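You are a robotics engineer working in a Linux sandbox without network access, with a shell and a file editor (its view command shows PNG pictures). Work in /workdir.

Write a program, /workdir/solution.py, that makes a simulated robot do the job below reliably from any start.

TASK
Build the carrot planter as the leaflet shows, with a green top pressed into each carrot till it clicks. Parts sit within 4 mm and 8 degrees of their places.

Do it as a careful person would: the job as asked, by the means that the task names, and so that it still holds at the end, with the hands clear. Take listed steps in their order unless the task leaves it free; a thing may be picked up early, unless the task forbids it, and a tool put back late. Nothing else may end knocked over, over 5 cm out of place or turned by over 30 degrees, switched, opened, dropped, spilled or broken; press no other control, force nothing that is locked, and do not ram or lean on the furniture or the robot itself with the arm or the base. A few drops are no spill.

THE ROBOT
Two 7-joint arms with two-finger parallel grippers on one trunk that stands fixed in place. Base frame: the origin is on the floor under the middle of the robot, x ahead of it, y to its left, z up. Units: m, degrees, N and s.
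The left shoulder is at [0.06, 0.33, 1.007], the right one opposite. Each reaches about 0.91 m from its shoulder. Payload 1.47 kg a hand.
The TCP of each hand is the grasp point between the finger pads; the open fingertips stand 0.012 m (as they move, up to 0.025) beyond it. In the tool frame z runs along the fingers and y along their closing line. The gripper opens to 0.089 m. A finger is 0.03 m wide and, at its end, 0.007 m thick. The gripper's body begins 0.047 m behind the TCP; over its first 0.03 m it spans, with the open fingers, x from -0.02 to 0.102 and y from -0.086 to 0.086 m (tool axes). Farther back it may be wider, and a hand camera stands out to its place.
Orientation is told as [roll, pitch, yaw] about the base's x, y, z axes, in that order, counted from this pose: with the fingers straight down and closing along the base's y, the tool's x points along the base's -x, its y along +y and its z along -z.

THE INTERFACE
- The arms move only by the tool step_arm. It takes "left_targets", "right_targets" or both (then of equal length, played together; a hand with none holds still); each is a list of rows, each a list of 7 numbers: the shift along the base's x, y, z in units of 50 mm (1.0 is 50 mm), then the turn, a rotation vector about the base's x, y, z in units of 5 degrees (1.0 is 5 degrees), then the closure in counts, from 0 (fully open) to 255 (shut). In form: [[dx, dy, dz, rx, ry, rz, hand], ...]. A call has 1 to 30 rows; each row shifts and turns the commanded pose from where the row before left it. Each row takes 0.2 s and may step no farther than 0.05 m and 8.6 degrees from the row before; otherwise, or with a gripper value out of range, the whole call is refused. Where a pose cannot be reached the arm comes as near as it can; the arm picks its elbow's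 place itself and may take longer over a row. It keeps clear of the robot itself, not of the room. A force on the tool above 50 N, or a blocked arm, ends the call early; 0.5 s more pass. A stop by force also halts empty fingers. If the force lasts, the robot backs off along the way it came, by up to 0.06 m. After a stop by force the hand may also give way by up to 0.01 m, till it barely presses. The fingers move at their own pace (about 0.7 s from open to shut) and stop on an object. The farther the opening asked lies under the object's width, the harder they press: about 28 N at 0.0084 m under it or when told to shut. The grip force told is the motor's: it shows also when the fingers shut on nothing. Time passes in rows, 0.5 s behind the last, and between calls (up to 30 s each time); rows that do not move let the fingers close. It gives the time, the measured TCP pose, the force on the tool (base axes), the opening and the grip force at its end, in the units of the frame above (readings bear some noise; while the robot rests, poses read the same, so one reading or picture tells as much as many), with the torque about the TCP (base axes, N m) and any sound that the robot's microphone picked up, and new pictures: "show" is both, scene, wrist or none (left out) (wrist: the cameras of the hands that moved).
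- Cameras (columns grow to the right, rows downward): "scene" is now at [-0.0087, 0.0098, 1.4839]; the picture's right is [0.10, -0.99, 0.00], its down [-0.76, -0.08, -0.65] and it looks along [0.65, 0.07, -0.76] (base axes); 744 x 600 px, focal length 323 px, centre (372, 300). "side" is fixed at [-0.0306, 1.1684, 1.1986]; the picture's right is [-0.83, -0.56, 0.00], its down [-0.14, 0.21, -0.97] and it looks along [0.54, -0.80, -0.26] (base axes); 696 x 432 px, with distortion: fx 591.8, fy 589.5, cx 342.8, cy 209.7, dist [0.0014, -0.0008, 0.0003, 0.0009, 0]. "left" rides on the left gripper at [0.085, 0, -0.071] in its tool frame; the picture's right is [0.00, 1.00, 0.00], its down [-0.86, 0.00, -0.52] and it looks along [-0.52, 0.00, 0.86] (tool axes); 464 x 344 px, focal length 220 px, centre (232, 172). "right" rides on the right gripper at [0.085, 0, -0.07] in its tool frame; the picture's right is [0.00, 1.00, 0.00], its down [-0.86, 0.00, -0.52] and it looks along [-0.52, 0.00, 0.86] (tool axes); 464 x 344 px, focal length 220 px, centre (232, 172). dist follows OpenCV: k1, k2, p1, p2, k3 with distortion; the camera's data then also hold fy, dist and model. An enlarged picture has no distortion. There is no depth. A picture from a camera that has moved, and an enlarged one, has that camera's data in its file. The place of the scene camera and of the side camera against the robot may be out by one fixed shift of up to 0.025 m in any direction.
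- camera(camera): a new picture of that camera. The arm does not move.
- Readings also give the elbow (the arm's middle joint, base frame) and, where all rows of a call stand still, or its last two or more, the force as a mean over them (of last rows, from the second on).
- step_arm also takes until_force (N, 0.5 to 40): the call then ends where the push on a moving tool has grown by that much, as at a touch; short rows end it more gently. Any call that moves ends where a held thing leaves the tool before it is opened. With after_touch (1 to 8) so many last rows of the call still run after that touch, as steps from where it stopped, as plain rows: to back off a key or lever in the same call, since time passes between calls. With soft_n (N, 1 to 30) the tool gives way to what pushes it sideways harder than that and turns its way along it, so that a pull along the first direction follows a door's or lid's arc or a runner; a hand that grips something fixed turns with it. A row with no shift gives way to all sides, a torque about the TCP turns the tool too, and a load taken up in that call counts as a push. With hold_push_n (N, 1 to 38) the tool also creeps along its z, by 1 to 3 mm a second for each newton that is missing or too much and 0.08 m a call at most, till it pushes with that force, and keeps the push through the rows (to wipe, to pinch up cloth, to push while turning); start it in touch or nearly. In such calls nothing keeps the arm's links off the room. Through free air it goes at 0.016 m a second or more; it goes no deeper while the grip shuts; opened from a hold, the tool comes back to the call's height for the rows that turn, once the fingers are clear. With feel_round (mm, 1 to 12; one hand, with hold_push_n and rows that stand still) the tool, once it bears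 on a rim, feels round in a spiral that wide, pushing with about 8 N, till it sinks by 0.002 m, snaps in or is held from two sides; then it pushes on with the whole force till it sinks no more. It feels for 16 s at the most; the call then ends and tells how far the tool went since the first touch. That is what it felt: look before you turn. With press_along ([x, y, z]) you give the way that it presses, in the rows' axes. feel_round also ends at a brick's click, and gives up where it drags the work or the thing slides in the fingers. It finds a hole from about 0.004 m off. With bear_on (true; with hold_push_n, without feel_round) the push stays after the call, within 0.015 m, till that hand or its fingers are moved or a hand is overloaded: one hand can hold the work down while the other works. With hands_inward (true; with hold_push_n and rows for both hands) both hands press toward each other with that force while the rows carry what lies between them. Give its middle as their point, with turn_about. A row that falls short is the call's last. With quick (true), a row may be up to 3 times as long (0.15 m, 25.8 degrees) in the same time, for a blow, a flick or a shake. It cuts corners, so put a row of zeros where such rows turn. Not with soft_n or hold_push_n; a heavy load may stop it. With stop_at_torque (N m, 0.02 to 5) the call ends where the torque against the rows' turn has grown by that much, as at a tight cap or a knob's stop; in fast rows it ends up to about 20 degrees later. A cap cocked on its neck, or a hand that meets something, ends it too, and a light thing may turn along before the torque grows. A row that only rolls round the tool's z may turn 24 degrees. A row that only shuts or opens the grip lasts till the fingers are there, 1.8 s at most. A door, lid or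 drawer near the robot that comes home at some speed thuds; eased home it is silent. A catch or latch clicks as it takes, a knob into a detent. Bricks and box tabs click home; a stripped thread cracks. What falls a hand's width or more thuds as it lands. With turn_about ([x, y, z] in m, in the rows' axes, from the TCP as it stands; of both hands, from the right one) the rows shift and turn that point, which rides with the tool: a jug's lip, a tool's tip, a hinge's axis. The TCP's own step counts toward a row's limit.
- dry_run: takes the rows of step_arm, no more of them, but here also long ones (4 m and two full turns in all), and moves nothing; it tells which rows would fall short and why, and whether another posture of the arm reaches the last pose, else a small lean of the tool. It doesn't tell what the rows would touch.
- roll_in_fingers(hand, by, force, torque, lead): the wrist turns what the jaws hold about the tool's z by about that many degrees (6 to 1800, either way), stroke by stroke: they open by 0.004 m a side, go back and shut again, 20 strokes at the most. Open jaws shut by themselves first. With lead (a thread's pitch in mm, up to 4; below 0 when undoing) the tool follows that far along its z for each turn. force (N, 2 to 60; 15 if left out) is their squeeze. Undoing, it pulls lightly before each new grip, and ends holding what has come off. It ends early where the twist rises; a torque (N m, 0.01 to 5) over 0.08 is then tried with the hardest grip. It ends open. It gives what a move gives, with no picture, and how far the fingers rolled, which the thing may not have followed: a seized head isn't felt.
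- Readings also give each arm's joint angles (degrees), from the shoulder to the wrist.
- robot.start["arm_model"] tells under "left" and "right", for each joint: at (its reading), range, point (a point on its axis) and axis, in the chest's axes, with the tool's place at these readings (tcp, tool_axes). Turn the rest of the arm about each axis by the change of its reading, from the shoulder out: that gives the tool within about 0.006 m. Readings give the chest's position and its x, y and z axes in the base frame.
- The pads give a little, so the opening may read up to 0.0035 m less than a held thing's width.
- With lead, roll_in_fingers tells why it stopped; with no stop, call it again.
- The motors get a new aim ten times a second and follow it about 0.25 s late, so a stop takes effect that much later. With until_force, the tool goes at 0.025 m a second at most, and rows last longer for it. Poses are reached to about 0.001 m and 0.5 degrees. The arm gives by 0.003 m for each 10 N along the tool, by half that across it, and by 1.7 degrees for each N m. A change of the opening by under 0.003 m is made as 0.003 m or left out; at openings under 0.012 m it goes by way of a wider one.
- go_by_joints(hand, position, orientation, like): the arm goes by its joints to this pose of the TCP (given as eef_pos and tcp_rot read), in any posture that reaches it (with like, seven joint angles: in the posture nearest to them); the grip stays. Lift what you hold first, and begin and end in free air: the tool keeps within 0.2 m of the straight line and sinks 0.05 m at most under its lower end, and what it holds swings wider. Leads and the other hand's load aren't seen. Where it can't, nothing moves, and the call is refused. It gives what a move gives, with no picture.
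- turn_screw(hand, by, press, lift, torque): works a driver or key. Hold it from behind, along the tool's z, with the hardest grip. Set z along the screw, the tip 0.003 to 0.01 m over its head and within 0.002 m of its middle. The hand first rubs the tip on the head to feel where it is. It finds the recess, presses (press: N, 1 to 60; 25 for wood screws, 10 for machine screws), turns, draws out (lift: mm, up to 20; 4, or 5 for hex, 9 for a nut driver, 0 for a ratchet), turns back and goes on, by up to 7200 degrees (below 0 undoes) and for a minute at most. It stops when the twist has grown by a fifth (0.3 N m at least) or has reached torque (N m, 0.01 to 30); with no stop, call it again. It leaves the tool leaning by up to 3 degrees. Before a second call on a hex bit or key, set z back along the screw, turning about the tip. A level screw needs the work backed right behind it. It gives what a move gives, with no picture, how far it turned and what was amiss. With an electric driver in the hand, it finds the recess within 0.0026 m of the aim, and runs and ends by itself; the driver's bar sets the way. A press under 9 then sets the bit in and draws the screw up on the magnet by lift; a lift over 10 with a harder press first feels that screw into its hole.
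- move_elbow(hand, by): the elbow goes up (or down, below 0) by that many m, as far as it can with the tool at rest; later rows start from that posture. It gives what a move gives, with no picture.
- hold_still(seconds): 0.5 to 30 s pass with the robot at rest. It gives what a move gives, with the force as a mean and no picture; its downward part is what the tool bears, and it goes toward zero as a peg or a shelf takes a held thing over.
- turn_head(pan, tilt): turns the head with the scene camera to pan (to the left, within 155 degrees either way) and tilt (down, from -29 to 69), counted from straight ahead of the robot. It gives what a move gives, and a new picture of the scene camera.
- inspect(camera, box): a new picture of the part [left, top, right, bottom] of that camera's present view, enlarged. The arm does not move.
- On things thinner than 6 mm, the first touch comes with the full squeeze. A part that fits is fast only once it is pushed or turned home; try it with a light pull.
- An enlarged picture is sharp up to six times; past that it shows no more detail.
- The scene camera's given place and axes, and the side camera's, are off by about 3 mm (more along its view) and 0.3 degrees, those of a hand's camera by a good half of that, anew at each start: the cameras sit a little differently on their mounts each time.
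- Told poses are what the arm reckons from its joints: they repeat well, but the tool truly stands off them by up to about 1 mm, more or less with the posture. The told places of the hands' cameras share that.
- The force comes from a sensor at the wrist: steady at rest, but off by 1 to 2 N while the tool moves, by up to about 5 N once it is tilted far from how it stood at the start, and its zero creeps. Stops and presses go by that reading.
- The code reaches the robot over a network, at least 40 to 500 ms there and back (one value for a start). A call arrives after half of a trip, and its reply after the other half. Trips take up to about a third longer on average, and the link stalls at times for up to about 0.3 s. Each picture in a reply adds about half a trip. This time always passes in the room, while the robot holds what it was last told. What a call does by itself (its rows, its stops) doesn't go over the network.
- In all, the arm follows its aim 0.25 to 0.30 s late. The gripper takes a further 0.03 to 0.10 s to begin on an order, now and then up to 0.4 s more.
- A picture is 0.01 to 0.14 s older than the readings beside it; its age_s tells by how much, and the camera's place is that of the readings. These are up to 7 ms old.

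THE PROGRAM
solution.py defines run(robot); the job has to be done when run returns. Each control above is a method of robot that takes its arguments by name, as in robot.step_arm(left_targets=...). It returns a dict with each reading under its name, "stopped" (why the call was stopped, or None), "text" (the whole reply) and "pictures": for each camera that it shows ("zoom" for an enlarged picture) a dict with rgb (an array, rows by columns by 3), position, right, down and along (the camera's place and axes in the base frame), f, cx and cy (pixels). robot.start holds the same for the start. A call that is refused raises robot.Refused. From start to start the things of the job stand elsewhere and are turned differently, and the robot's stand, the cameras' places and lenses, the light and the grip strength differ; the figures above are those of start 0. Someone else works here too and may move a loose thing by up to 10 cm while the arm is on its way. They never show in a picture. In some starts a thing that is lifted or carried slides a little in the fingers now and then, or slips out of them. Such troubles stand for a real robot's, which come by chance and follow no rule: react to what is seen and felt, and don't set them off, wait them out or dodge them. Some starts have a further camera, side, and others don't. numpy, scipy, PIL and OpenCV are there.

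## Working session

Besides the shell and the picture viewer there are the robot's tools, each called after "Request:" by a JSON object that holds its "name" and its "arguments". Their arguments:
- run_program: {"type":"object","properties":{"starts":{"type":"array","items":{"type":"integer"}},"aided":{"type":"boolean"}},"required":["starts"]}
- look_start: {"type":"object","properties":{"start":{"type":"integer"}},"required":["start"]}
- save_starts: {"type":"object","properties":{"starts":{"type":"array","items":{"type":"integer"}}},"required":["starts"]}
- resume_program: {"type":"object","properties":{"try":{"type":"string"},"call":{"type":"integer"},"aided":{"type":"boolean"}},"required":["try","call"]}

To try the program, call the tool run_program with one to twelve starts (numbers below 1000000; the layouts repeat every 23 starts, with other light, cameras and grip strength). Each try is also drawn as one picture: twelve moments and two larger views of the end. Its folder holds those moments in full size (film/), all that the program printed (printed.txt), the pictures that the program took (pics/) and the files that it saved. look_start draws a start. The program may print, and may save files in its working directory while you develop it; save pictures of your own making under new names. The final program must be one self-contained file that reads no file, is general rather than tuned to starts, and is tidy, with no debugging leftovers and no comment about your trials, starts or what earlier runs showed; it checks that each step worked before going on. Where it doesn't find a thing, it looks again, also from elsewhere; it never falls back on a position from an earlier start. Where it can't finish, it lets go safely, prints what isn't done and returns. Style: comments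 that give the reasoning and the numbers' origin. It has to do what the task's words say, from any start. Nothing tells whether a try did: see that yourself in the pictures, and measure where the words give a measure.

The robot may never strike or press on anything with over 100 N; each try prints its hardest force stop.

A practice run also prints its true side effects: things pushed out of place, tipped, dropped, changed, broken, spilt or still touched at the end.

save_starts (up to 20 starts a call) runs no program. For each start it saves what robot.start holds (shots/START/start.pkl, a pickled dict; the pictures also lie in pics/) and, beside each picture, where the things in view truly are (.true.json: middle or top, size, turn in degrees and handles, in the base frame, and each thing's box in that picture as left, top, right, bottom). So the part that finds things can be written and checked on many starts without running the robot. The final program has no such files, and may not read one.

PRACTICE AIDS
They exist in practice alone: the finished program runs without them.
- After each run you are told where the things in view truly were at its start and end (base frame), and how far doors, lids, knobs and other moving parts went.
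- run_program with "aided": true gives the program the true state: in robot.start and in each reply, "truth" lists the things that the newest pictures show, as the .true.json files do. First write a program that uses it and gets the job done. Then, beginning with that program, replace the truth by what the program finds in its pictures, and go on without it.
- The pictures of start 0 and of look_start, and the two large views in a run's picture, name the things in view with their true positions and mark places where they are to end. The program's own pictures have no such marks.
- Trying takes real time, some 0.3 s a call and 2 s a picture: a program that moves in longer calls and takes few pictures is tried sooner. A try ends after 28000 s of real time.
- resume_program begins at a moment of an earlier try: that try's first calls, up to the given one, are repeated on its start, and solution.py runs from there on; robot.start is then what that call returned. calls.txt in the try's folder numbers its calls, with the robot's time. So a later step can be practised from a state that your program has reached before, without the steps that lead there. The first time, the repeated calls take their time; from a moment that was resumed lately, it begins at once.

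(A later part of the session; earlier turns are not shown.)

```bash
cd /workdir && cat src/0*.py src/10_geometry.py src/20_arm.py src/30_models.py 2>/dev/null
```

```text
"""Builds the carrot planter in the leaflet's order: side panels, end panels, soil board, carrots, tops, sign.

The mat, the planter's base, the racks and the leaflet are fixed to each other and to the table, so the
program first finds this "kit" in its pictures and from then on works in the kit's frame: origin on the mat
under the middle of the base, x away from the robot, y to the left, z up. Lengths are in millimetres and
angles in degrees, except in the calls to the robot and in the small corrections of the pose fits (radians).
"""
import functools
import itertools

import cv2
import numpy as np
from scipy.sparse.csgraph import dijkstra
from scipy.spatial import ConvexHull
from scipy.spatial.transform import Rotation

# ----------------------------------------------------------------------------------------------------------
# Poses and solids
# ----------------------------------------------------------------------------------------------------------

EX, EY, EZ = np.eye(3)
RANDOM = np.random.default_rng(0)


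def unit(v):
    v = np.asarray(v, float)
    return v / np.maximum(np.linalg.norm(v, axis=-1, keepdims=True), 1e-12)


def rot(axis, degrees):
    return Rotation.from_rotvec(unit(axis) * np.radians(degrees)[..., None]).as_matrix()


def axes(z, x):
    """The rotation with this z axis and with its x axis as near to x as can be."""
    z = unit(z)
    y = unit(np.cross(z, x))
    return np.column_stack([np.cross(y, z), y, z])


def pose(p=(0, 0, 0), R=np.eye(3)):
    """A 4 by 4 pose, or a stack of them."""
    T = np.zeros(np.broadcast_shapes(np.shape(p)[:-1], R.shape[:-2]) + (4, 4))
    T[..., :3, :3], T[..., :3, 3], T[..., 3, 3] = R, p, 1
    return T


def inv(T):
    return np.linalg.inv(T)


def apply(T, points):
    return np.asarray(points, float) @ T[:3, :3].T + T[:3, 3]


def raised(T, height):
    return pose(height * EZ) @ T


def nudge(step):
    """The pose change made of a shift and a rotation vector (radians)."""
    return pose(step[:3], Rotation.from_rotvec(step[3:]).as_matrix())


def difference(A, B):
    """Distance and angle between two poses."""
    cos = (np.trace(A[:3, :3].T @ B[:3, :3]) - 1) / 2
    return np.linalg.norm(A[:3, 3] - B[:3, 3]), np.degrees(np.arccos(np.clip(cos, -1, 1)))


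def angle(a, b):
    return np.degrees(np.arccos(np.clip(np.sum(unit(a) * unit(b), -1), -1, 1)))


def block(centre, half, radius=0.0, R=np.eye(3)):
    """A solid: a box grown by a radius, kept as its pose with a fifth column (half sizes, radius)."""
    return np.column_stack([pose(centre, R), [*half, radius]])


def box(x, y, z):
    spans = np.array([x, y, z], float)
    return block(spans.mean(1), np.ptp(spans, axis=1) / 2)


def rod(a, b, radius, half_width=0.0):
    """A capsule from a to b, widened by half_width along x."""
    along = np.subtract(b, a) + 1e-6 * EZ
    return block(np.add(a, b) / 2, (half_width, 0, np.linalg.norm(along) / 2), radius, axes(along, EX))


def placed(T, solids):
    """The solids moved by a pose, or by each of a stack of poses."""
    frames = T[..., None, :, :] @ solids[..., :4]
    return np.concatenate([frames, np.broadcast_to(solids[..., 4:], frames.shape[:-1] + (1,))], -1)


def gaps(moving, fixed, enough=20.0):
    """For each of a stack of solid sets, its least distance from the fixed solids, up to `enough`.

    Pairs that may be near are tried along their separating axes, which never overstates the distance.
    """
    stack = moving.reshape(-1, *moving.shape[-3:])
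    least = np.full(len(stack), float(enough))
    centre = stack[..., :3, 3]
    reach = np.linalg.norm(stack[..., :3, 4], axis=-1) + stack[..., 3, 4] + enough
    span = np.einsum("bij,bj->bi", np.abs(fixed[:, :3, :3]), fixed[:, :3, 4]) + fixed[:, 3:, 4]
    low, high = (centre - reach[..., None]).min((0, 1)), (centre + reach[..., None]).max((0, 1))
    for other in fixed[np.all((fixed[:, :3, 3] + span > low) & (fixed[:, :3, 3] - span < high), 1)]:
        local, size = (centre - other[:3, 3]) @ other[:3, :3], other[:3, 4]
        outside = local - np.clip(local, -size, size)
        near = np.sum(outside ** 2, -1) < (reach + other[3, 4]) ** 2
        if not near.any():
            continue
        own, offset = stack[near], local[near]
        frame, half = own[:, :3, :3].transpose(0, 2, 1) @ other[:3, :3], own[:, :3, 4]
        back = np.einsum("nij,nj->ni", frame, offset)
        normals = unit(np.concatenate([
            frame, np.broadcast_to(np.eye(3), frame.shape), outside[near][:, None],
            (back - np.clip(back, -half, half))[:, None] @ frame,
            np.cross(frame[:, :, None], np.eye(3)).reshape(-1, 9, 3)], 1) + 1e-9)
        apart = (np.abs(normals @ offset[..., None]) - np.abs(normals @ frame.transpose(0, 2, 1)) @ half[..., None])
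        apart = (apart[..., 0] - np.abs(normals) @ size).max(1) - own[:, 3, 4] - other[3, 4]
        np.minimum.at(least, np.nonzero(near)[0], apart)
    return least.reshape(moving.shape[:-3])


def first_hit(eye, rays, solids):
    """How far each ray from the eye gets before it meets a solid. Rounded solids count as square here."""
    reach = np.full(len(rays), 1e4)
    for solid in solids:
        half, offset = solid[:3, 4] + solid[3, 4] - 0.3, eye - solid[:3, 3]
        clear = offset @ offset - half @ half
        near = np.flatnonzero(-rays @ offset > np.sqrt(clear)) if clear > 0 else np.arange(len(rays))
        start, way = (offset @ solid[:3, :3])[:, None], solid[:3, :3].T @ rays[near].T + 1e-9
        a, b = (-half[:, None] - start) / way, (half[:, None] - start) / way
        enter, leave = np.minimum(a, b).max(0), np.maximum(a, b).min(0)
        reach[near] = np.where((enter < leave) & (enter > 0), np.minimum(enter, reach[near]), reach[near])
    return reach


def hidden(points, eye, solids):
    """Which points the solids hide from the eye. Points on a solid's near side count as seen."""
    return first_hit(eye, unit(points - eye), solids) < np.linalg.norm(points - eye, axis=1)


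# ----------------------------------------------------------------------------------------------------------
# The robot's arms and grippers
# ----------------------------------------------------------------------------------------------------------

HANDS = ("left", "right")
OTHER = {"left": "right", "right": "left"}
FINGERS_DOWN = np.diag([-1.0, 1.0, -1.0])

# The chain of robot.start["arm_model"], turned back to all joints at zero: the axes alternate between z and
# y, and the left arm counts its z joints the other way round.
SHOULDER = {"left": np.array([60.0, 330, 1007]), "right": np.array([60.0, -330, 1007])}
MIRROR = {"left": np.array([-1.0, 1, -1, 1, -1, 1, -1]), "right": np.ones(7)}
UPPER_ARM, FOREARM, WRIST = np.array([[52.5, 0, 293], [-77.5, 0, 342.5], [-76, 0, 246.9]])
# Its joint ranges, with elbow and wrist cut short of where the arm folds onto itself.
JOINT_LOW = np.array([-175.0, -116, -175, 23, -175, -95, -175])
JOINT_HIGH = np.array([175.0, 118, 175, 168, 175, 135, 175])
REST = np.array([0.0, -40, 0, 95, 0, 100])

# Capsules (two ends, radius) that cover the right arm's links as pictures show them, in the frames that
# link_frames gives. The left arm is its mirror image.
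CAPSULES = [
    [((0, 0, 90), (0, 0, 190), 56), ((0, 10, 190), (20, 50, 245), 50), ((20, 50, 245), (52, 45, 293), 52)],
    [((0, 0, 0), (0, -50, 0), 54), ((0, -58, 0), (-77, -58, 60), 42), ((-77, -35, 75), (-77, 0, 130), 48)],
    [((0, 0, -220), (0, 0, -130), 45), ((0, -10, -130), (0, -45, -70), 44), ((0, -45, -70), (0, -52, 3), 46)],
    [((0, 0, 0), (-76, 0, -10), 46), ((-76, 0, -10), (-76, 0, 60), 44), ((0, 0, 0), (-60, 0, 40), 42)]]
LINKS = {hand: [np.array([rod(np.multiply(a, (1, side, 1)), np.multiply(b, (1, side, 1)), r) for a, b, r in link])
                for link in CAPSULES] for hand, side in (("left", -1), ("right", 1))}
# The deck, the mast with the head, and the columns that the shoulders stand on.
TRUNK = np.array([box((-400, 175), (-450, 450), (0, 745)), rod((-70, 0, 750), (-70, 0, 1480), 95)])
COLUMN = {hand: rod(at - 260 * EZ, at, 80)[None] for hand, at in SHOULDER.items()}

CAMERA_ON_HAND = pose((85, 0, -70.5), axes((-0.515, 0, 0.857), EY))
FULL_OPENING = 88.8


def spin(axis, radians):
    c, s = np.cos(radians), np.sin(radians)
    R = np.zeros(np.shape(radians) + (3, 3))
    i, j = (axis + 1) % 3, (axis + 2) % 3
    R[..., axis, axis], R[..., i, i], R[..., j, j], R[..., i, j], R[..., j, i] = 1, c, c, -s, s
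    return R


def link_frames(hand, joints):
    """Poses of upper arm, forearm (two links), wrist and tool in the robot's base frame."""
    q = np.moveaxis(np.radians(joints * MIRROR[hand]), -1, 0)
    R3 = spin(2, q[0]) @ spin(1, q[1]) @ spin(2, q[2])
    R4 = R3 @ spin(1, q[3])
    R5 = R4 @ spin(2, q[4])
    R6 = R5 @ spin(1, q[5])
    elbow = SHOULDER[hand] + R3 @ UPPER_ARM
    wrist = elbow + R4 @ FOREARM
    frames = np.tile(np.eye(4), (5, *q[0].shape, 1, 1))
    frames[..., :3, :3] = R3, R4, R5, R6, R6 @ spin(2, q[6] + np.pi)
    frames[..., :3, 3] = 0 * elbow + SHOULDER[hand], elbow, wrist, wrist, wrist + R6 @ WRIST
    return frames


def postures(hand, T):
    """Joint angles that put the tool at T (base frame): one family, sampled over the last joint.

    The last joint fixes the wrist's place and so the elbow's bend; the elbow then has to swing round the
    line from shoulder to wrist until the forearm is square to the wrist's hinge.
    """
    q7 = np.radians(np.arange(-172, 172, 0.75))
    R6 = T[:3, :3] @ spin(2, np.pi - q7)
    line = T[:3, 3] - R6 @ WRIST - SHOULDER[hand]
    length = np.linalg.norm(line, axis=1)
    foot = (UPPER_ARM @ UPPER_ARM - FOREARM @ FOREARM + length ** 2) / (2 * length)
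    height = np.sqrt(np.maximum(UPPER_ARM @ UPPER_ARM - foot ** 2, 0))
    rise = np.arctan2(height, foot) + np.arctan2(UPPER_ARM[0], UPPER_ARM[2])
    fall = np.arctan2(height, length - foot) - np.arctan2(FOREARM[0], FOREARM[2])
    line = unit(line)
    along = np.sum(line * R6[:, :, 1], 1)
    across = R6[:, :, 1] - along[:, None] * line
    cos = along / np.tan(fall) / np.maximum(np.linalg.norm(across, axis=1), 1e-9)
    k = np.repeat(np.flatnonzero((height > 0) & (np.abs(cos) <= 1)), 2)
    sin = np.sqrt(1 - cos[k] ** 2) * np.resize([1, -1], len(k))
    line, across, rise, fall, R6 = line[k], unit(across[k]), rise[k, None], fall[k, None], R6[k]
    out = cos[k, None] * across + sin[:, None] * np.cross(line, across)
    a3, a5 = np.cos(rise) * line + np.sin(rise) * out, np.cos(fall) * line - np.sin(fall) * out
    a4, a6, a7 = np.cross(out, line), R6[:, :, 1], R6[:, :, 2]
    q1 = np.arctan2(a3[:, 1], a3[:, 0])

    def turn(a, b, about):
        return np.arctan2(np.sum(np.cross(a, b) * about, 1), np.sum(a * b, 1))

    q = np.degrees(np.column_stack([q1, np.arccos(np.clip(a3[:, 2], -1, 1)), turn(spin(2, q1) @ EY, a4, a3),
                                    rise + fall, turn(a4, a6, a5), turn(a5, a7, a6), q7[k]]))
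    q = np.vstack([q, q * [1, -1, 1, 1, 1, 1, 1] + [180, 0, 180, 0, 0, 0, 0]])
    q = (q * MIRROR[hand] + 180) % 360 - 180
    return q[np.all((q > JOINT_LOW + 3) & (q < JOINT_HIGH - 3), 1)]


def knuckle_swing(opening):
    """Each finger rides on 55 mm links that stand at 40.15 degrees to the tool's z when fully open."""
    return 40.15 - np.degrees(np.arcsin((opening / 2 - 8.95) / 55))


def fingertip(opening):
    """How far the fingertips stand beyond the TCP: 12 mm when open, nearly 25 mm when about shut."""
    return 55 * np.cos(np.radians(40.15 - knuckle_swing(opening))) - 30


def finger_solids(opening):
    """A 7 mm plate carries the pad; from 9 mm behind the tip a narrower rib makes the finger 14 mm thick."""
    y, z = opening / 2, fingertip(opening)
    one = np.array([box((-15.5, 15.5), (y, y + 7), (z - 40, z)), box((-9.5, 9.5), (y + 7, y + 14), (z - 42, z - 8.5))])
    return np.concatenate([one, placed(pose(R=rot(EZ, 180)), one)])


def palm_solids(opening):
    """The rest of the hand, measured in pictures and grown by about 2 mm: linkage, housing, camera."""
    y, z = opening / 2, fingertip(opening)
    inner, outer = (0, y + 11.5, z - 45), (0, y + 26, z - 61)
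    knee = np.array([0, 35, -91]) + rot(EX, knuckle_swing(opening)) @ [0, 45, 24]
    linkage = np.array([rod(inner, outer, 7, 5), rod(inner, (0, 20, -76), 7, 9),
                        rod(outer, knee, 8, 1), rod(knee, (0, 35, -91), 8, 1)])
    housing = [block((2, 0, -68), (23, 45, 15), 8), block((0, 0, -115), (22, 33, 22), 18),
               block((-46, 0, -100), (11, 17, 19), 2), rod((0, 0, -140), (0, 0, -175), 41),
               rod((0, 45, -165), (0, -45, -165), 13), rod((85, 0, -88), (38, 0, -122), 9),
               block((91, 0, -81), (12, 13, 12), 2, CAMERA_ON_HAND[:3, :3])]
    return np.concatenate([linkage, placed(pose(R=rot(EZ, 180)), linkage), housing])


def hand_solids(opening):
    return np.concatenate([finger_solids(opening), palm_solids(opening)])


def arm_solids(hand, frames):
    return np.concatenate([placed(frame, link) for frame, link in zip(frames, LINKS[hand])], -3)


def stretch(hand, T):
    """For tool poses in the base frame, the least distance of the wrist from the shoulder (649 at full stretch)."""
    line = T[..., :3, 3] - WRIST[2] * T[..., :3, 2] - SHOULDER[hand]
    along = np.sum(line * T[..., :3, 2], -1)
    return np.hypot(along, np.sqrt(np.sum(line ** 2, -1) - along ** 2 + 1e-6) + WRIST[0])


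# ----------------------------------------------------------------------------------------------------------
# The kit and its parts. All sizes were measured in enlarged pictures taken from several sides.
# ----------------------------------------------------------------------------------------------------------

def rectangle(x, y, half_x, half_y, z):
    return np.array([(x + a * half_x, y + b * half_y, z) for a, b in ((-1, -1), (1, -1), (1, 1), (-1, 1))], float)


def circle(x, y, radius, z, corners=20):
    a = np.arange(corners) * 2 * np.pi / corners
    return np.column_stack([x + radius * np.cos(a), y + radius * np.sin(a), np.full(corners, z)])


def turned(profile):
    """Corners of a convex lathe shape, from its (z, radius) pairs."""
    return np.vstack([circle(0, 0, radius, z, 32) for z, radius in profile])


def slab(outline, half_x):
    """Corners of a flat convex piece, from its (y, z) outline."""
    return np.array([(x, y, z) for y, z in outline for x in (-half_x, half_x)], float)


def corners(solid):
    return apply(solid[:, :4], np.array(list(itertools.product((-1, 1), repeat=3))) * solid[:3, 4])


def surface(pieces, count):
    """Random points on the outside of convex pieces, and their normals."""
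    hulls = [ConvexHull(piece) for piece in pieces]
    triangles = np.vstack([hull.points[hull.simplices] for hull in hulls])
    areas = np.linalg.norm(np.cross(*np.diff(triangles, axis=1).swapaxes(0, 1)), axis=1)
    chosen = RANDOM.choice(len(areas), count, p=areas / areas.sum())
    points = np.einsum("ni,nij->nj", RANDOM.dirichlet(np.ones(3), count), triangles[chosen])
    normals = np.vstack([hull.equations[:, :3] for hull in hulls])[chosen]
    outside = np.all([((points + 0.3 * normals) @ hull.equations[:, :3].T + hull.equations[:, 3]).max(1) > 0
                      for hull in hulls], 0)
    return points[outside], normals[outside]


def evenly(rows, count):
    """So many of the rows, each as far as can be from those before."""
    chosen, distance = [0], np.inf
    while len(chosen) < count:
        distance = np.minimum(distance, np.linalg.norm(rows - rows[chosen[-1]], axis=1))
        chosen.append(distance.argmax())
    return rows[chosen]


class Shape:
    """A thing as solids (to keep clear of), convex pieces (its outline) and closed lines on its faces."""

    def __init__(self, solids, pieces, lines):
        self.solids, self.pieces = np.array(solids), pieces
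        marks = []
        for line, facing in lines:
            for a, b in zip(line, np.roll(line, -1, 0)):
                length = np.linalg.norm(b - a)
                count = max(1, int(length / (2.5 if length < 40 else 7)))
                marks += [(a + (b - a) * (i + 0.5) / count, unit(b - a), facing) for i in range(count)]
        self.marks = np.array(marks, float).reshape(-1, 3, 3)


TABLE_Z, BASE_Z, POST_Z, SOCKET_Z, RACK_Z = -8.0, 16.0, 82.0, 40.0, 10.0
MIDDLE_Y, SOCKET_Y = 20.0, -147.0
HOLE_YS = 42.0 * np.arange(-2, 3)
TABLE = box((-295, 560), (-625, 625), (-70, TABLE_Z))
MAT = box((-245, 85), (-410, 410), (-30, 0))
# Fixed blocks as (x, y, half x, half y, top): the base, its socket for the sign, the racks of the side and end
# panels, the sign's stand, and the two blocks with spare holes for tops and carrots.
BLOCKS = [(0, 0, 50, 175, BASE_Z), (0, SOCKET_Y, 13.9, 13.9, SOCKET_Z), (-115, 0, 34.7, 125.3, RACK_Z),
          (-130, 290, 15.7, 72.2, RACK_Z), (45, -290, 17.7, 17.7, 22), (-77.5, -305, 50.4, 77.9, 12),
          (7.5, 305, 55, 82.4, 32)]


def kit_shape():
    solids = [TABLE, MAT] + [box((x - a, x + a), (y - b, y + b), (-20, z)) for x, y, a, b, z in BLOCKS]
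    lines = [rectangle(*sizes) for sizes in BLOCKS + [(-80, 0, 165, 410, 0), (0, SOCKET_Y, 5.6, 5.6, SOCKET_Z)]]
    lines += [circle(0, MIDDLE_Y + y, 6.05, BASE_Z) for y in HOLE_YS]
    for (x, y, _, _, z), radius in zip(BLOCKS[-2:], (3.9, 10.55)):
        lines += [circle(x + 32.5 * (-1) ** i, y + 30 * i, radius, z) for i in range(-2, 3)]
    post = [(15, 112), (22.35, 112), (22.35, 117.1), (29.65, 117.1), (29.65, 112), (37, 112), (37, 134), (15, 134),
            (15, 126.65), (20.05, 126.65), (20.05, 119.35), (15, 119.35)]
    for a, b in itertools.product((-1, 1), repeat=2):
        solids.append(block((26 * a, MIDDLE_Y + 123 * b, POST_Z / 2), (11, 11, POST_Z / 2)))
        lines.append(np.array([(a * x, MIDDLE_Y + b * y, POST_Z) for x, y in post]))
    solids += [box((-232, -172), (y - 5, y + 5), (0, 12)) for y in (-105, 105)]
    return Shape(solids, [], [(line, EZ) for line in lines])


KIT = kit_shape()
# The leaflet leans back by 30 degrees on a prop and is turned a little toward the robot's left.
LEAFLET = placed(pose((120, 20, TABLE_Z), rot(EZ, -5.5)), np.array([
    *placed(pose(R=rot(EY, 29.5)), box((-3, 10), (-218, 218), (0, 312))[None]),
    box((0, 185), (-218, 218), (-5, 4)), box((90, 185), (-150, 150), (0, 150))]))
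# The table stands in a corner, with a second table on its left.
ROOM = np.array([box((-2000, 1000), (-900, -606), (-800, 2000)), box((540, 900), (-900, 2000), (-800, 2000)),
                 box((-80, 560), (625, 2000), (-70, 10)), box((-80, 560), (800, 2000), (0, 120)), *LEAFLET])


def ramp(value, low, high):
    return np.clip((value - low) / (high - low), 0, 1)


# Colour classes, from 0 to 1. Each camera is first balanced so that the kit's wood reads as WOOD.
WOOD = np.array([175, 147, 103])


def orange(r, g, b):
    """Shaded wood is nearly as saturated as a carrot, but yellower; an overexposed carrot is yellower too."""
    return ramp(g / r - 0.15 * ramp(g, 100, 140), 0.66, 0.58) * ramp(b / g, 0.56, 0.44) * ramp(r, 45, 75)


def green(r, g, b):
    return ramp(g / (np.maximum(r, b) + 3), 1.15, 1.4)


def white(r, g, b):
    """Bluer than the table, brighter and less blue than the mat."""
    return ramp(b / r, 0.74, 0.82) * ramp(b / r - r / 500, 0.88, 0.78) * ramp(r, 65, 95)


def brown(r, g, b):
    """Wood, mat and paper all have a green of about the cube root of r r b; the soil board is redder."""
    return ramp(g / np.cbrt(r * r * b), 0.97, 0.93) * ramp(b / r, 0.22, 0.32) * ramp(b / r, 0.9, 0.8)


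def black(r, g, b):
    return ramp(np.maximum(r, np.maximum(g, b)), 60, 35)


class Kind(Shape):
    """A sort of part. Its frame is the kit's when it is built in, with the origin at the middle of its foot.

    `same` are the turns about its middle that leave it looking the same, `rests` the ways it may lie about,
    and `coloured` tells which points of its surface have its colour.
    """

    def __init__(self, name, colour, solids, pieces, lines, same, rests, coloured=lambda x, y, z: True):
        super().__init__(solids, pieces, lines)
        self.name, self.colour, self.rests = name, colour, np.array(rests)
        self.corners = np.vstack(pieces)
        self.middle = EZ * self.corners[:, 2].max() / 2
        self.radius = np.linalg.norm(self.corners - self.middle, axis=1).max()
        self.same = [pose(self.middle - R @ self.middle, R) for R in [np.eye(3)] + same]
        points, normals = surface(pieces, 6000)
        keep = np.ones(len(points), bool) & coloured(*points.T)
        self.skin = evenly(np.hstack([points, 3 * normals])[keep], 160).reshape(-1, 2, 3) / [[1], [3]]

    def at(self, middle, R):
        return pose(middle - R @ self.middle, R)


def panel_kind(name, half, rests):
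    """A white board, 6 by 54 mm in section, whose edges are chamfered by 1.5 mm at the top and the foot."""
    rims = [rectangle(0, 0, 3 - cut, half - cut, z) for cut, z in ((1.2, 0), (0, 1.5), (0, 52.5), (1.2, 54))]
    faces = [(np.array([(3 * x, y, z) for y, z in ((-half, 1.5), (half, 1.5), (half, 52.5), (-half, 52.5))]), x * EX)
             for x in (-1, 1)]
    return Kind(name, white, [box((-3, 3), (-half, half), (0, 54))], [np.vstack(rims)], faces, HALF_TURNS, rests)


def soil_kind():
    solids = [box((-29, 29), (-111.1, 111.1), (0, 8)), box((-14, 14), (-129, 129), (0, 8))]
    side = np.array([(14, -129), (14, -111.1), (29, -111.1), (29, 111.1), (14, 111.1), (14, 129)])
    lines = [(line, facing) for z, facing in ((0, -EZ), (8, EZ))
             for line in [np.column_stack([np.vstack([side, -side]), np.full(12, z)])]
             + [circle(0, y, 14.75, z, 24) for y in HOLE_YS]]
    return Kind("soil board", brown, solids, [corners(s) for s in solids], lines, HALF_TURNS, [UPRIGHT, FLAT],
                lambda x, y, z: np.hypot(x, y - HOLE_YS[:, None]).min(0) > 15)


def carrot_kind():
    heights, radii = np.transpose(CARROT_PROFILE)
    solids = [block(z * EZ, (0, 0, 2), np.interp(z, heights, radii)) for z in (5, 13, 22, 32, 43, 55, 68, 82)]
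    solids.append(block(93 * EZ, (4.5, 4.5, 0), 7))
    crown = [(circle(0, 0, radius, 100), EZ) for radius in (3.8, radii[-1])]
    return Kind("carrot", orange, solids, [turned(CARROT_PROFILE)], crown, [], [rot(EY, 85), UPRIGHT, rot(EY, 180)])


def top_kind():
    side = np.array([(0, 13), (5.3, 13), (9.2, 20), (13.2, 30), (15.4, 39), (16, 45), (15.3, 49), (13.6, 50.6),
                     (11.5, 49.7), (8.5, 46.3), (5.4, 41.5), (0, 28)])
    middle = np.array([(5.3, 13), (5.4, 41.5), (4.3, 50), (2.7, 56), (1.2, 59.3), (0, 60)])
    leaves = [side, side * (-1, 1), np.vstack([middle, middle * (-1, 1)])]
    pieces = [turned([(0, 2.6), (1, 3.5), (10, 3.5)]), turned([(10, 7), (13, 7)])] + [slab(leaf, 4) for leaf in leaves]
    solids = [rod(3.5 * EZ, 10 * EZ, 3.5), block(11.5 * EZ, (5, 5, 0), 1.8), box((-4, 4), (-4.5, 4.5), (13, 60))]
    solids += [block((0, 7.6 * y, 32.5), (2, 2.6, 16.5), 2, rot(EX, -17 * y)) for y in (-1, 1)]
    return Kind("top", green, solids, pieces, [], HALF_TURNS[2:], [rot(EY, 93), UPRIGHT, rot(EX, 74)])


def sign_kind():
    solids = [box((-5, 5), (-5, 5), (0, 86)), box((-4, 4), (-36, 36), (85, 127))]
    faces = [(np.array([(4.2 * x, y, z) for y, z in ((-33, 88), (33, 88), (33, 124), (-33, 124))]), x * EX)
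             for x in (-1, 1)]
    return Kind("sign", black, solids, [corners(s) for s in solids], faces, [], [FLAT, FLAT.T, UPRIGHT],
                lambda x, y, z: (np.abs(y) < 33) & (np.abs(z - 106) < 17))


HALF_TURNS = [rot(axis, 180) for axis in np.eye(3)]
UPRIGHT, FLAT = np.eye(3), rot(EY, 90)
CARROT_PROFILE = [(0, 2.3), (1.2, 3.2), (8, 5), (17, 6.95), (25, 8.45), (35, 10.05), (45, 11.4), (55, 12.55),
                  (65, 13.4), (75, 14.05), (83, 14.4), (88, 14.5), (92, 14.1), (95, 13.35), (98, 11.9), (100, 9.9)]
SIDE_PANEL = panel_kind("side panel", 116, [UPRIGHT, FLAT])
END_PANEL = panel_kind("end panel", 19.4, [UPRIGHT, FLAT, rot(EX, 30), rot(EX, 60), rot(EX, 90)])
SOIL, CARROT, TOP, SIGN = soil_kind(), carrot_kind(), top_kind(), sign_kind()
```

```bash
cd /workdir && cat src/40_vision.py
```

```text
# ----------------------------------------------------------------------------------------------------------
# Seeing: shapes are laid over the edges in the pictures
# ----------------------------------------------------------------------------------------------------------

def spread(shift, degrees):
    """Covariance of a pose correction, from its standard deviations."""
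    return np.diag(np.concatenate([np.ones(3) * shift, np.ones(3) * np.radians(degrees)]) ** 2)


class View:
    """A picture with its camera's pose (x right, y down, z ahead) and the robot's solids at that time."""

    def __init__(self, picture, T, robot_solids, balance=1.0):
        self.rgb = cv2.GaussianBlur(np.asarray(picture["rgb"] * balance, np.float32), (0, 0), 0.8) + 1
        self.f, self.centre = picture["f"], np.array([picture["cx"], picture["cy"]])
        self.size = np.array(self.rgb.shape[1::-1])
        self.T, self.robot_solids = T, robot_solids

    @property
    def eye(self):
        return self.T[:3, 3]

    def project(self, points):
        """Pixels of the points, and how many pixels a millimetre makes at each."""
        local = (points - self.eye) @ self.T[:3, :3]
        scale = self.f / np.maximum(local[..., 2], 1.0)
        return self.centre + local[..., :2] * scale[..., None], scale

    def sparse(self):
        """Every other pixel: colours, rays, and how far each gets to room or robot, table, mat and wood."""
        pixels = grid(*[np.arange(1, size, 2) for size in self.size])
        rays = unit((pixels.reshape(-1, 2) - self.centre) / self.f @ self.T[:3, :2].T + self.T[:3, 2])
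        groups = [np.concatenate([ROOM, self.robot_solids])] + np.split(KIT.solids, [1, 2])
        return self.sample(pixels), rays, [first_hit(self.eye, rays, group) for group in groups]

    def holds(self, pixels):
        return np.all((pixels > 4) & (pixels < self.size - 4), -1)

    def shows(self, points, solids):
        cover = np.concatenate([solids, self.robot_solids])
        return self.holds(self.project(points)[0]) & ~hidden(points, self.eye, cover)

    def sample(self, grid):
        """Colours at a grid of pixel places, red first. Pixel centres lie at the halves."""
        colours = cv2.remap(self.rgb, (grid - 0.5).astype(np.float32), None, cv2.INTER_LINEAR,
                            borderMode=cv2.BORDER_REPLICATE)
        return np.moveaxis(colours, -1, 0)


def outlines(view, shape, T):
    """For each convex piece, the corners on its outline and their pixels."""
    for piece in shape.pieces:
        points = apply(T, piece)
        pixels = view.project(points)[0]
        order = cv2.convexHull(pixels.astype(np.float32), returnPoints=False)[:, 0]
        yield points[order], pixels[order]


def expected_edges(view, shape, T, solids):
    """Points where the view should show an edge of the shape, the edges' normals, and which are outline."""
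    marks = shape.marks @ T[:3, :3].T
    marks[:, 0] += T[:3, 3]
    marks = marks[np.sum(unit(view.eye - marks[:, 0]) * marks[:, 2], 1) > 0.2]
    points, tangents = [marks[:, 0]], [marks[:, 1]]
    loops = list(outlines(view, shape, T))
    for loop, pixels in loops:
        lengths = np.linalg.norm(np.roll(pixels, -1, 0) - pixels, axis=1) + 1e-9
        ends = np.cumsum(lengths)
        arc = np.arange(2, ends[-1], max(4, 1.2 * view.project(loop)[1].mean(), ends[-1] / 240))
        i = np.searchsorted(ends, arc)
        sides = (np.roll(loop, -1, 0) - loop)[i]
        along = loop[i] + sides * (1 - (ends[i] - arc) / lengths[i])[:, None]
        outer, spots = np.ones(len(i), bool), view.project(along)[0]
        for _, other in loops:
            if other is not pixels:
                normals = unit((np.roll(other, -1, 0) - other)[:, ::-1] * (1, -1))
                outer &= (spots @ normals.T - np.sum(other * normals, 1)).max(1) > 1.5
        points.append(along[outer])
        tangents.append(unit(sides[outer]))
    points, tangents = np.vstack(points), np.vstack(tangents)
    seen = np.flatnonzero(view.shows(points, solids))
    seen = seen[::len(seen) // 700 + 1]
    direction = view.project(points[seen] + 0.1 * tangents[seen])[0] - view.project(points[seen])[0]
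    return points[seen], unit(direction[:, ::-1] * (1, -1)), seen >= len(marks)


def found_edges(view, pixels, normals, reach, colour, coloured):
    """The strongest colour steps across each expected edge: their offsets in pixels and strengths (0 to 1).

    `coloured` tells, from 0 to 1, how far a step has to lead out of the given colour in order to count.
    """
    offsets = np.arange(-reach - 4, reach + 4.1, 0.5)
    grid = pixels[:, None] + offsets[:, None] * normals[:, None]
    sideways = (normals[:, ::-1] * (1, -1))[:, None]
    profile = sum(view.sample(grid + k * sideways) for k in (-1.5, 0, 1.5)) / 3
    step = np.linalg.norm(np.roll(profile, -2, 2) - np.roll(profile, 2, 2), axis=0)
    grain = 3 + 1.5 * np.percentile(step, 30)
    before, after = np.roll(step, 1, 1), np.roll(step, -1, 1)
    strength = ((step >= before) & (step > after)) * np.maximum(0, 1 - grain / (step + 1e-6))
    if np.any(coloured):
        member = colour(*profile)
        inside = np.maximum(np.roll(member, 4, 1), np.roll(member, 8, 1))
        outside = np.minimum(np.roll(member, -4, 1), np.roll(member, -8, 1))
        strength *= 1 - coloured[:, None] * (1 - ramp(inside - outside, 0, 0.6))
    strength[:, np.abs(offsets) > reach] = 0
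    exact = offsets + 0.25 * (before - after) / np.minimum(before - 2 * step + after, -1e-3)
    best = np.argsort(-strength, 1)[:, :int(3 + reach / 8)]
    return np.take_along_axis(exact, best, 1), np.take_along_axis(strength, best, 1)


def fit(shape, T, views, solids, prior, pivot=None, doubt=None, rounds=3):
    """Moves a shape from T until its edges lie on those in the views.

    `prior` is the covariance of the correction about `pivot`, and `doubt` how widely to search, if that is
    less. Since a neighbouring edge is easily taken for the right one, many first guesses are followed and
    the one that explains the most edges wins. Returns the pose, its covariance, and the share of the
    expected edges that were found.
    """
    pivot = apply(T, shape.middle) if pivot is None else pivot
    doubt = prior if doubt is None else doubt
    stiffness, total, share, covariance = inv(prior), np.zeros(6), 0.0, prior
    # Orange and green stand out against everything; white is also the leaflet's colour.
    trust = {CARROT: 1.0, TOP: 1.0, SIDE_PANEL: 0.4, END_PANEL: 0.4}.get(shape, 0.0)
    for _ in range(rounds):
        slopes, offsets, strengths, noise = [], [], [], []
        for view in views:
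            points, normals, outline = expected_edges(view, shape, T, solids)
            if len(points) < 6:
                continue
            pixels, scale = view.project(points)
            depthwise = -np.sum(normals * (pixels - view.centre), 1) / view.f
            shift = scale[:, None] * np.column_stack([normals, depthwise]) @ view.T[:3, :3].T
            slope = np.hstack([shift, np.cross(points - pivot, shift)])
            reach = int(np.clip(4 + 3 * np.sqrt(np.sum(slope @ doubt * slope, 1)).mean(), 5, 72))
            offset, strength = found_edges(view, pixels, normals, reach, trust and shape.colour, trust * outline)
            padding = ((0, 0), (0, 12 - offset.shape[1]))
            slopes.append(slope)
            offsets.append(np.pad(offset, padding))
            strengths.append(np.pad(strength, padding))
            noise.append(np.hypot(0.7, 0.2 * scale))
        if not slopes:
            return T, covariance, 0.0
        slope, offset, strength, noise = map(np.concatenate, (slopes, offsets, strengths, noise))
        used = max(1, np.count_nonzero(strength.any(0)))
        offset, strength = offset[:, :used], strength[:, :used]
        play = np.sqrt(np.sum(slope @ doubt * slope, 1))
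        count = int(np.clip(8 * np.mean(play / noise), 4, 80))
        steps = np.random.default_rng(0).normal(size=(count, 6)) @ np.linalg.cholesky(doubt).T
        steps[0] = 0
        for narrowing in (0.7, 0.5, 0.35, 0.25, 0.15, 0.08, 0.03, 0, 0):
            width = np.hypot(narrowing * play, noise)
            miss = offset - (steps @ slope.T)[..., None]
            match = strength / (1 + (miss / width[:, None]) ** 2 / 3) ** 2
            nearest = match.argmax(2)[..., None]
            miss, match = (np.take_along_axis(a, nearest, 2)[..., 0] for a in (miss, match))
            # Neighbouring points err together, so each counts for a third of a measurement.
            weight = match / width ** 2 / 3
            normal = (slope.T * weight[:, None]) @ slope + stiffness
            pull = (weight * miss) @ slope - (total + steps) @ stiffness
            steps += np.linalg.solve(normal, pull[..., None])[..., 0]
        best = np.argmax(match.sum(1) - 0.5 * np.sum((total + steps) @ stiffness * (total + steps), 1))
        T = pose(pivot) @ nudge(steps[best]) @ pose(-pivot) @ T
        pivot, total = pivot + steps[best, :3], total + steps[best]
        covariance, share = inv(normal[best]), np.mean(match[best] > 0.2)
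        doubt = doubt / (25 if share > 0.6 else 3) + covariance
    return T, covariance, share


class Calibration:
    """Where the robot stands in the kit's frame and how its cameras sit, as one Kalman filter.

    The starting errors are the stated ones: up to 25 mm for the scene camera, about 2 mm for the hands'.
    """
    CAMERAS = ("scene",) + HANDS

    def __init__(self):
        self.base = inv(pose((650, 60, 748)))
        self.mounts = {camera: np.eye(4) for camera in self.CAMERAS}
        sizes = [spread((200, 200, 3), (0.03, 0.03, 20)), spread(12, 0.4), spread(2, 0.2), spread(2, 0.2)]
        self.covariance = np.diag(np.concatenate([np.diag(size) for size in sizes]))
        self.wood = {camera: WOOD[None] for camera in self.CAMERAS}

    def balance(self, camera):
        """The gains that give the kit's wood its usual colour, leaving out what was overexposed."""
        seen = self.wood[camera]
        return WOOD / np.median(seen[seen[:, 0] <= max(250, np.percentile(seen[:, 0], 15))], 0)

    def learn_colour(self, camera, view, solids):
        spots = np.vstack([RANDOM.uniform((x - a, y - b, z), (x + a, y + b, z), (int(a * b / 30), 3))
                           for x, y, a, b, z in BLOCKS])
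        colours, before = view.sample(view.project(spots)[0][None])[:, 0].T, self.balance(camera)
        self.wood[camera] = np.vstack([self.wood[camera], colours[view.shows(spots, solids)] / before])
        view.rgb *= self.balance(camera) / before

    def camera_pose(self, camera, picture):
        told = pose(1000 * np.array(picture["position"]), axes(picture["along"], picture["right"]))
        return self.base @ told @ self.mounts[camera]

    def register(self, camera, view, solids, learn=False, doubt=None):
        """Corrects the view's pose by the kit's edges in it and returns the share of them that was found.

        With `learn` the filter takes the correction in.
        """
        effect = np.zeros((6, 24))
        effect[:, :6] = np.eye(6)
        effect[:3, 3:6] = np.cross(np.eye(3), view.eye).T
        i = 6 + 6 * self.CAMERAS.index(camera)
        effect[:, i:i + 6] = np.kron(np.eye(2), view.T[:3, :3])
        # An arm stands off its told pose by up to 1 mm, differently in each posture.
        prior = effect @ self.covariance @ effect.T + (spread(0.3, 0.03) if camera == "scene" else spread(0.5, 0.08))
        seen, covariance, share = fit(KIT, np.eye(4), [view], solids, prior, view.eye, doubt, 4 if learn else 2)
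        if share > 0.5:
            corrected = inv(seen) @ view.T
            change = np.concatenate([corrected[:3, 3] - view.eye, Rotation.from_matrix(seen[:3, :3].T).as_rotvec()])
            view.T = corrected
            if learn:
                self.learn_colour(camera, view, solids)
                gain = self.covariance @ effect.T @ inv(prior)
                self.covariance = self.covariance - gain @ (prior - covariance) @ gain.T
                steps = (gain @ change).reshape(4, 6)
                self.base = nudge(steps[0]) @ self.base
                for name, step in zip(self.CAMERAS, steps[1:]):
                    self.mounts[name] = self.mounts[name] @ nudge(step)
        return share


def grid(xs, ys):
    return np.stack(np.meshgrid(xs, ys), -1)


def find_mat(view):
    """The kit's rough pose, from the pattern that the bluish mat makes among the wood; and how well it matched."""
    plane = np.pad(grid(np.arange(-600, 500, 4.0), np.arange(-900, 900, 4.0)), ((0, 0), (0, 0), (0, 1)))
    r, _, b = view.sample(view.project(plane)[0])
    bluish = np.clip(6 * (b - r) / (b + r + 10) + 0.3, -1, 1)
    bluish *= view.shows(plane.reshape(-1, 3), ROOM[:0]).reshape(bluish.shape)
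    window, results = plane[90:-90, 55:-70], []
    for yaw in range(-25, 26):
        local = window.reshape(-1, 3) @ rot(EZ, yaw)
        mat, table = (np.all(np.abs(local[:, :2] - s[:2, 3]) < s[:2, 4], 1) for s in (MAT, TABLE))
        mat[mat] = ~hidden(local[mat], view.eye @ rot(EZ, yaw), KIT.solids)
        pattern = (2.0 * mat - table).reshape(window.shape[:2])
        scores = cv2.matchTemplate(bluish.astype(np.float32), pattern.astype(np.float32), cv2.TM_CCORR_NORMED)
        row, column = np.unravel_index(scores.argmax(), scores.shape)
        results.append((pose(plane[row, column] - window[0, 0], rot(EZ, yaw)), scores.max()))
    return max(results, key=lambda result: result[1])


class Evidence:
    """What the colours in some views say for or against a kind of part at any pose, given the other parts."""

    def __init__(self, kind, views, others):
        self.kind, self.maps, spots = kind, [], [np.zeros((0, 3))]
        for view in views:
            colours, rays, depths = view.sparse
            depths = np.array(depths + [first_hit(view.eye, rays, solids) for solids in others])
            member = kind.colour(*colours)
            if kind is SIGN:
                # The lettering belongs to the black face.
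                member = cv2.morphologyEx(member, cv2.MORPH_CLOSE, np.ones((5, 5)))
            # The colour counts for nothing before the leaflet, the robot or whatever mostly has it anyway.
            behind = depths.argmin(0)
            usual = np.bincount(behind, member.ravel()) / np.maximum(np.bincount(behind), 1)
            usual[0] = 1
            weight = member * ramp(usual[behind], 0.6, 0.25).reshape(member.shape) - (1 - member)
            depth = depths.min(0)
            self.maps.append((view, weight.astype(np.float32), depth.reshape(member.shape)))
            sure = np.flatnonzero(cv2.erode(weight, np.ones((3, 3))) > 0.3)
            sure = sure[RANDOM.random(len(sure)) < (depth[sure] / view.f) ** 2]
            spots.append(view.eye + rays[sure] * (depth[sure] - RANDOM.exponential(25, len(sure)))[:, None])
        self.spots = np.vstack(spots)

    def weigh(self, poses):
        """For each pose the evidence summed over the surface in sight, and the most that this could be."""
        points, normals = (self.kind.skin[:, i] @ poses[..., :3, :3].swapaxes(-1, -2) for i in (0, 1))
        points += poses[..., None, :3, 3]
        total, most = 0.0, 0.0
        for view, weight, depth in self.maps:
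            if not view.holds(view.project(points[..., :12, :])[0]).any():
                continue
            pixels, toward = view.project(points)[0], view.eye - points
            distance = np.sqrt(np.einsum("...i,...i", toward, toward))
            column, row = np.moveaxis(np.clip(pixels, 0, view.size - 2).astype(int) // 2, -1, 0)
            seen = np.maximum(np.einsum("...i,...i", normals, toward), 0) / distance
            seen *= view.holds(pixels) & (distance < depth[row, column] + 3)
            total, most = total + np.sum(seen * weight[row, column], -1), most + seen.sum(-1)
        return total + np.zeros(poses.shape[:-2]), most + np.zeros(poses.shape[:-2])

    def score(self, poses):
        """The evidence, less a price for reaching into the table or hovering above it."""
        points = self.kind.skin[:40, 0] @ poses[..., :3, :3].swapaxes(-1, -2) + poses[..., None, :3, 3]
        lowest = np.min(points[..., 2] - ground(points), -1)
        return self.weigh(poses)[0] - np.where(lowest < 0, -2 * lowest, 0.15 * lowest)

    def guesses(self):
        """A few likely poses, best first: random ones at coloured spots, bettered by ever smaller random steps."""
        kind, count = self.kind, 2500
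        if len(self.spots) < 5:
            return []
        R = rot(EZ, RANDOM.uniform(0, 360, count)) @ RANDOM.choice(kind.rests, count)
        poses = pose(RANDOM.choice(self.spots, count) - R @ kind.skin[:, 0].mean(0), R)
        scores = self.score(poses)
        for count, size in zip(np.geomspace(120, 16, 16).astype(int), np.geomspace(9, 1, 16)):
            poses = poses[np.argsort(-scores)[:count]]
            steps = RANDOM.normal(size=(count * 12, 2, 3)) * size * RANDOM.random((count * 12, 2, 1))
            steps[::12] = 0
            turns = Rotation.from_rotvec(steps[:, 1] * 2 / min(kind.radius, 60)).as_matrix()
            poses = poses[:, None] @ kind.at(kind.middle + steps[:, 0], turns).reshape(count, 12, 4, 4)
            scores = self.score(poses)
            poses, scores = poses[np.arange(count), scores.argmax(1)], scores.max(1)
        return poses[np.argsort(-scores)[:6]]


def ground(points):
    return np.where(np.all(np.abs(points[..., :2] - MAT[:2, 3]) < MAT[:2, 4], -1), 0, TABLE_Z)


def search(kind, views, others):
    """The pose of a part of this kind that is none of the others (given by their solids), or None."""
    evidence, solids = Evidence(kind, views, others), np.concatenate([KIT.solids, ROOM, *others])
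    best, found = 5.0, None
    for guess in evidence.guesses():
        T, _, share = fit(kind, guess, views, solids, spread((6, 6, 3), 10), doubt=spread(2, 4))
        total, most = evidence.weigh(T)
        if share > 0.5 and total > 0.25 * most and total * share > best:
            best, found = total * share, T
    return found
```

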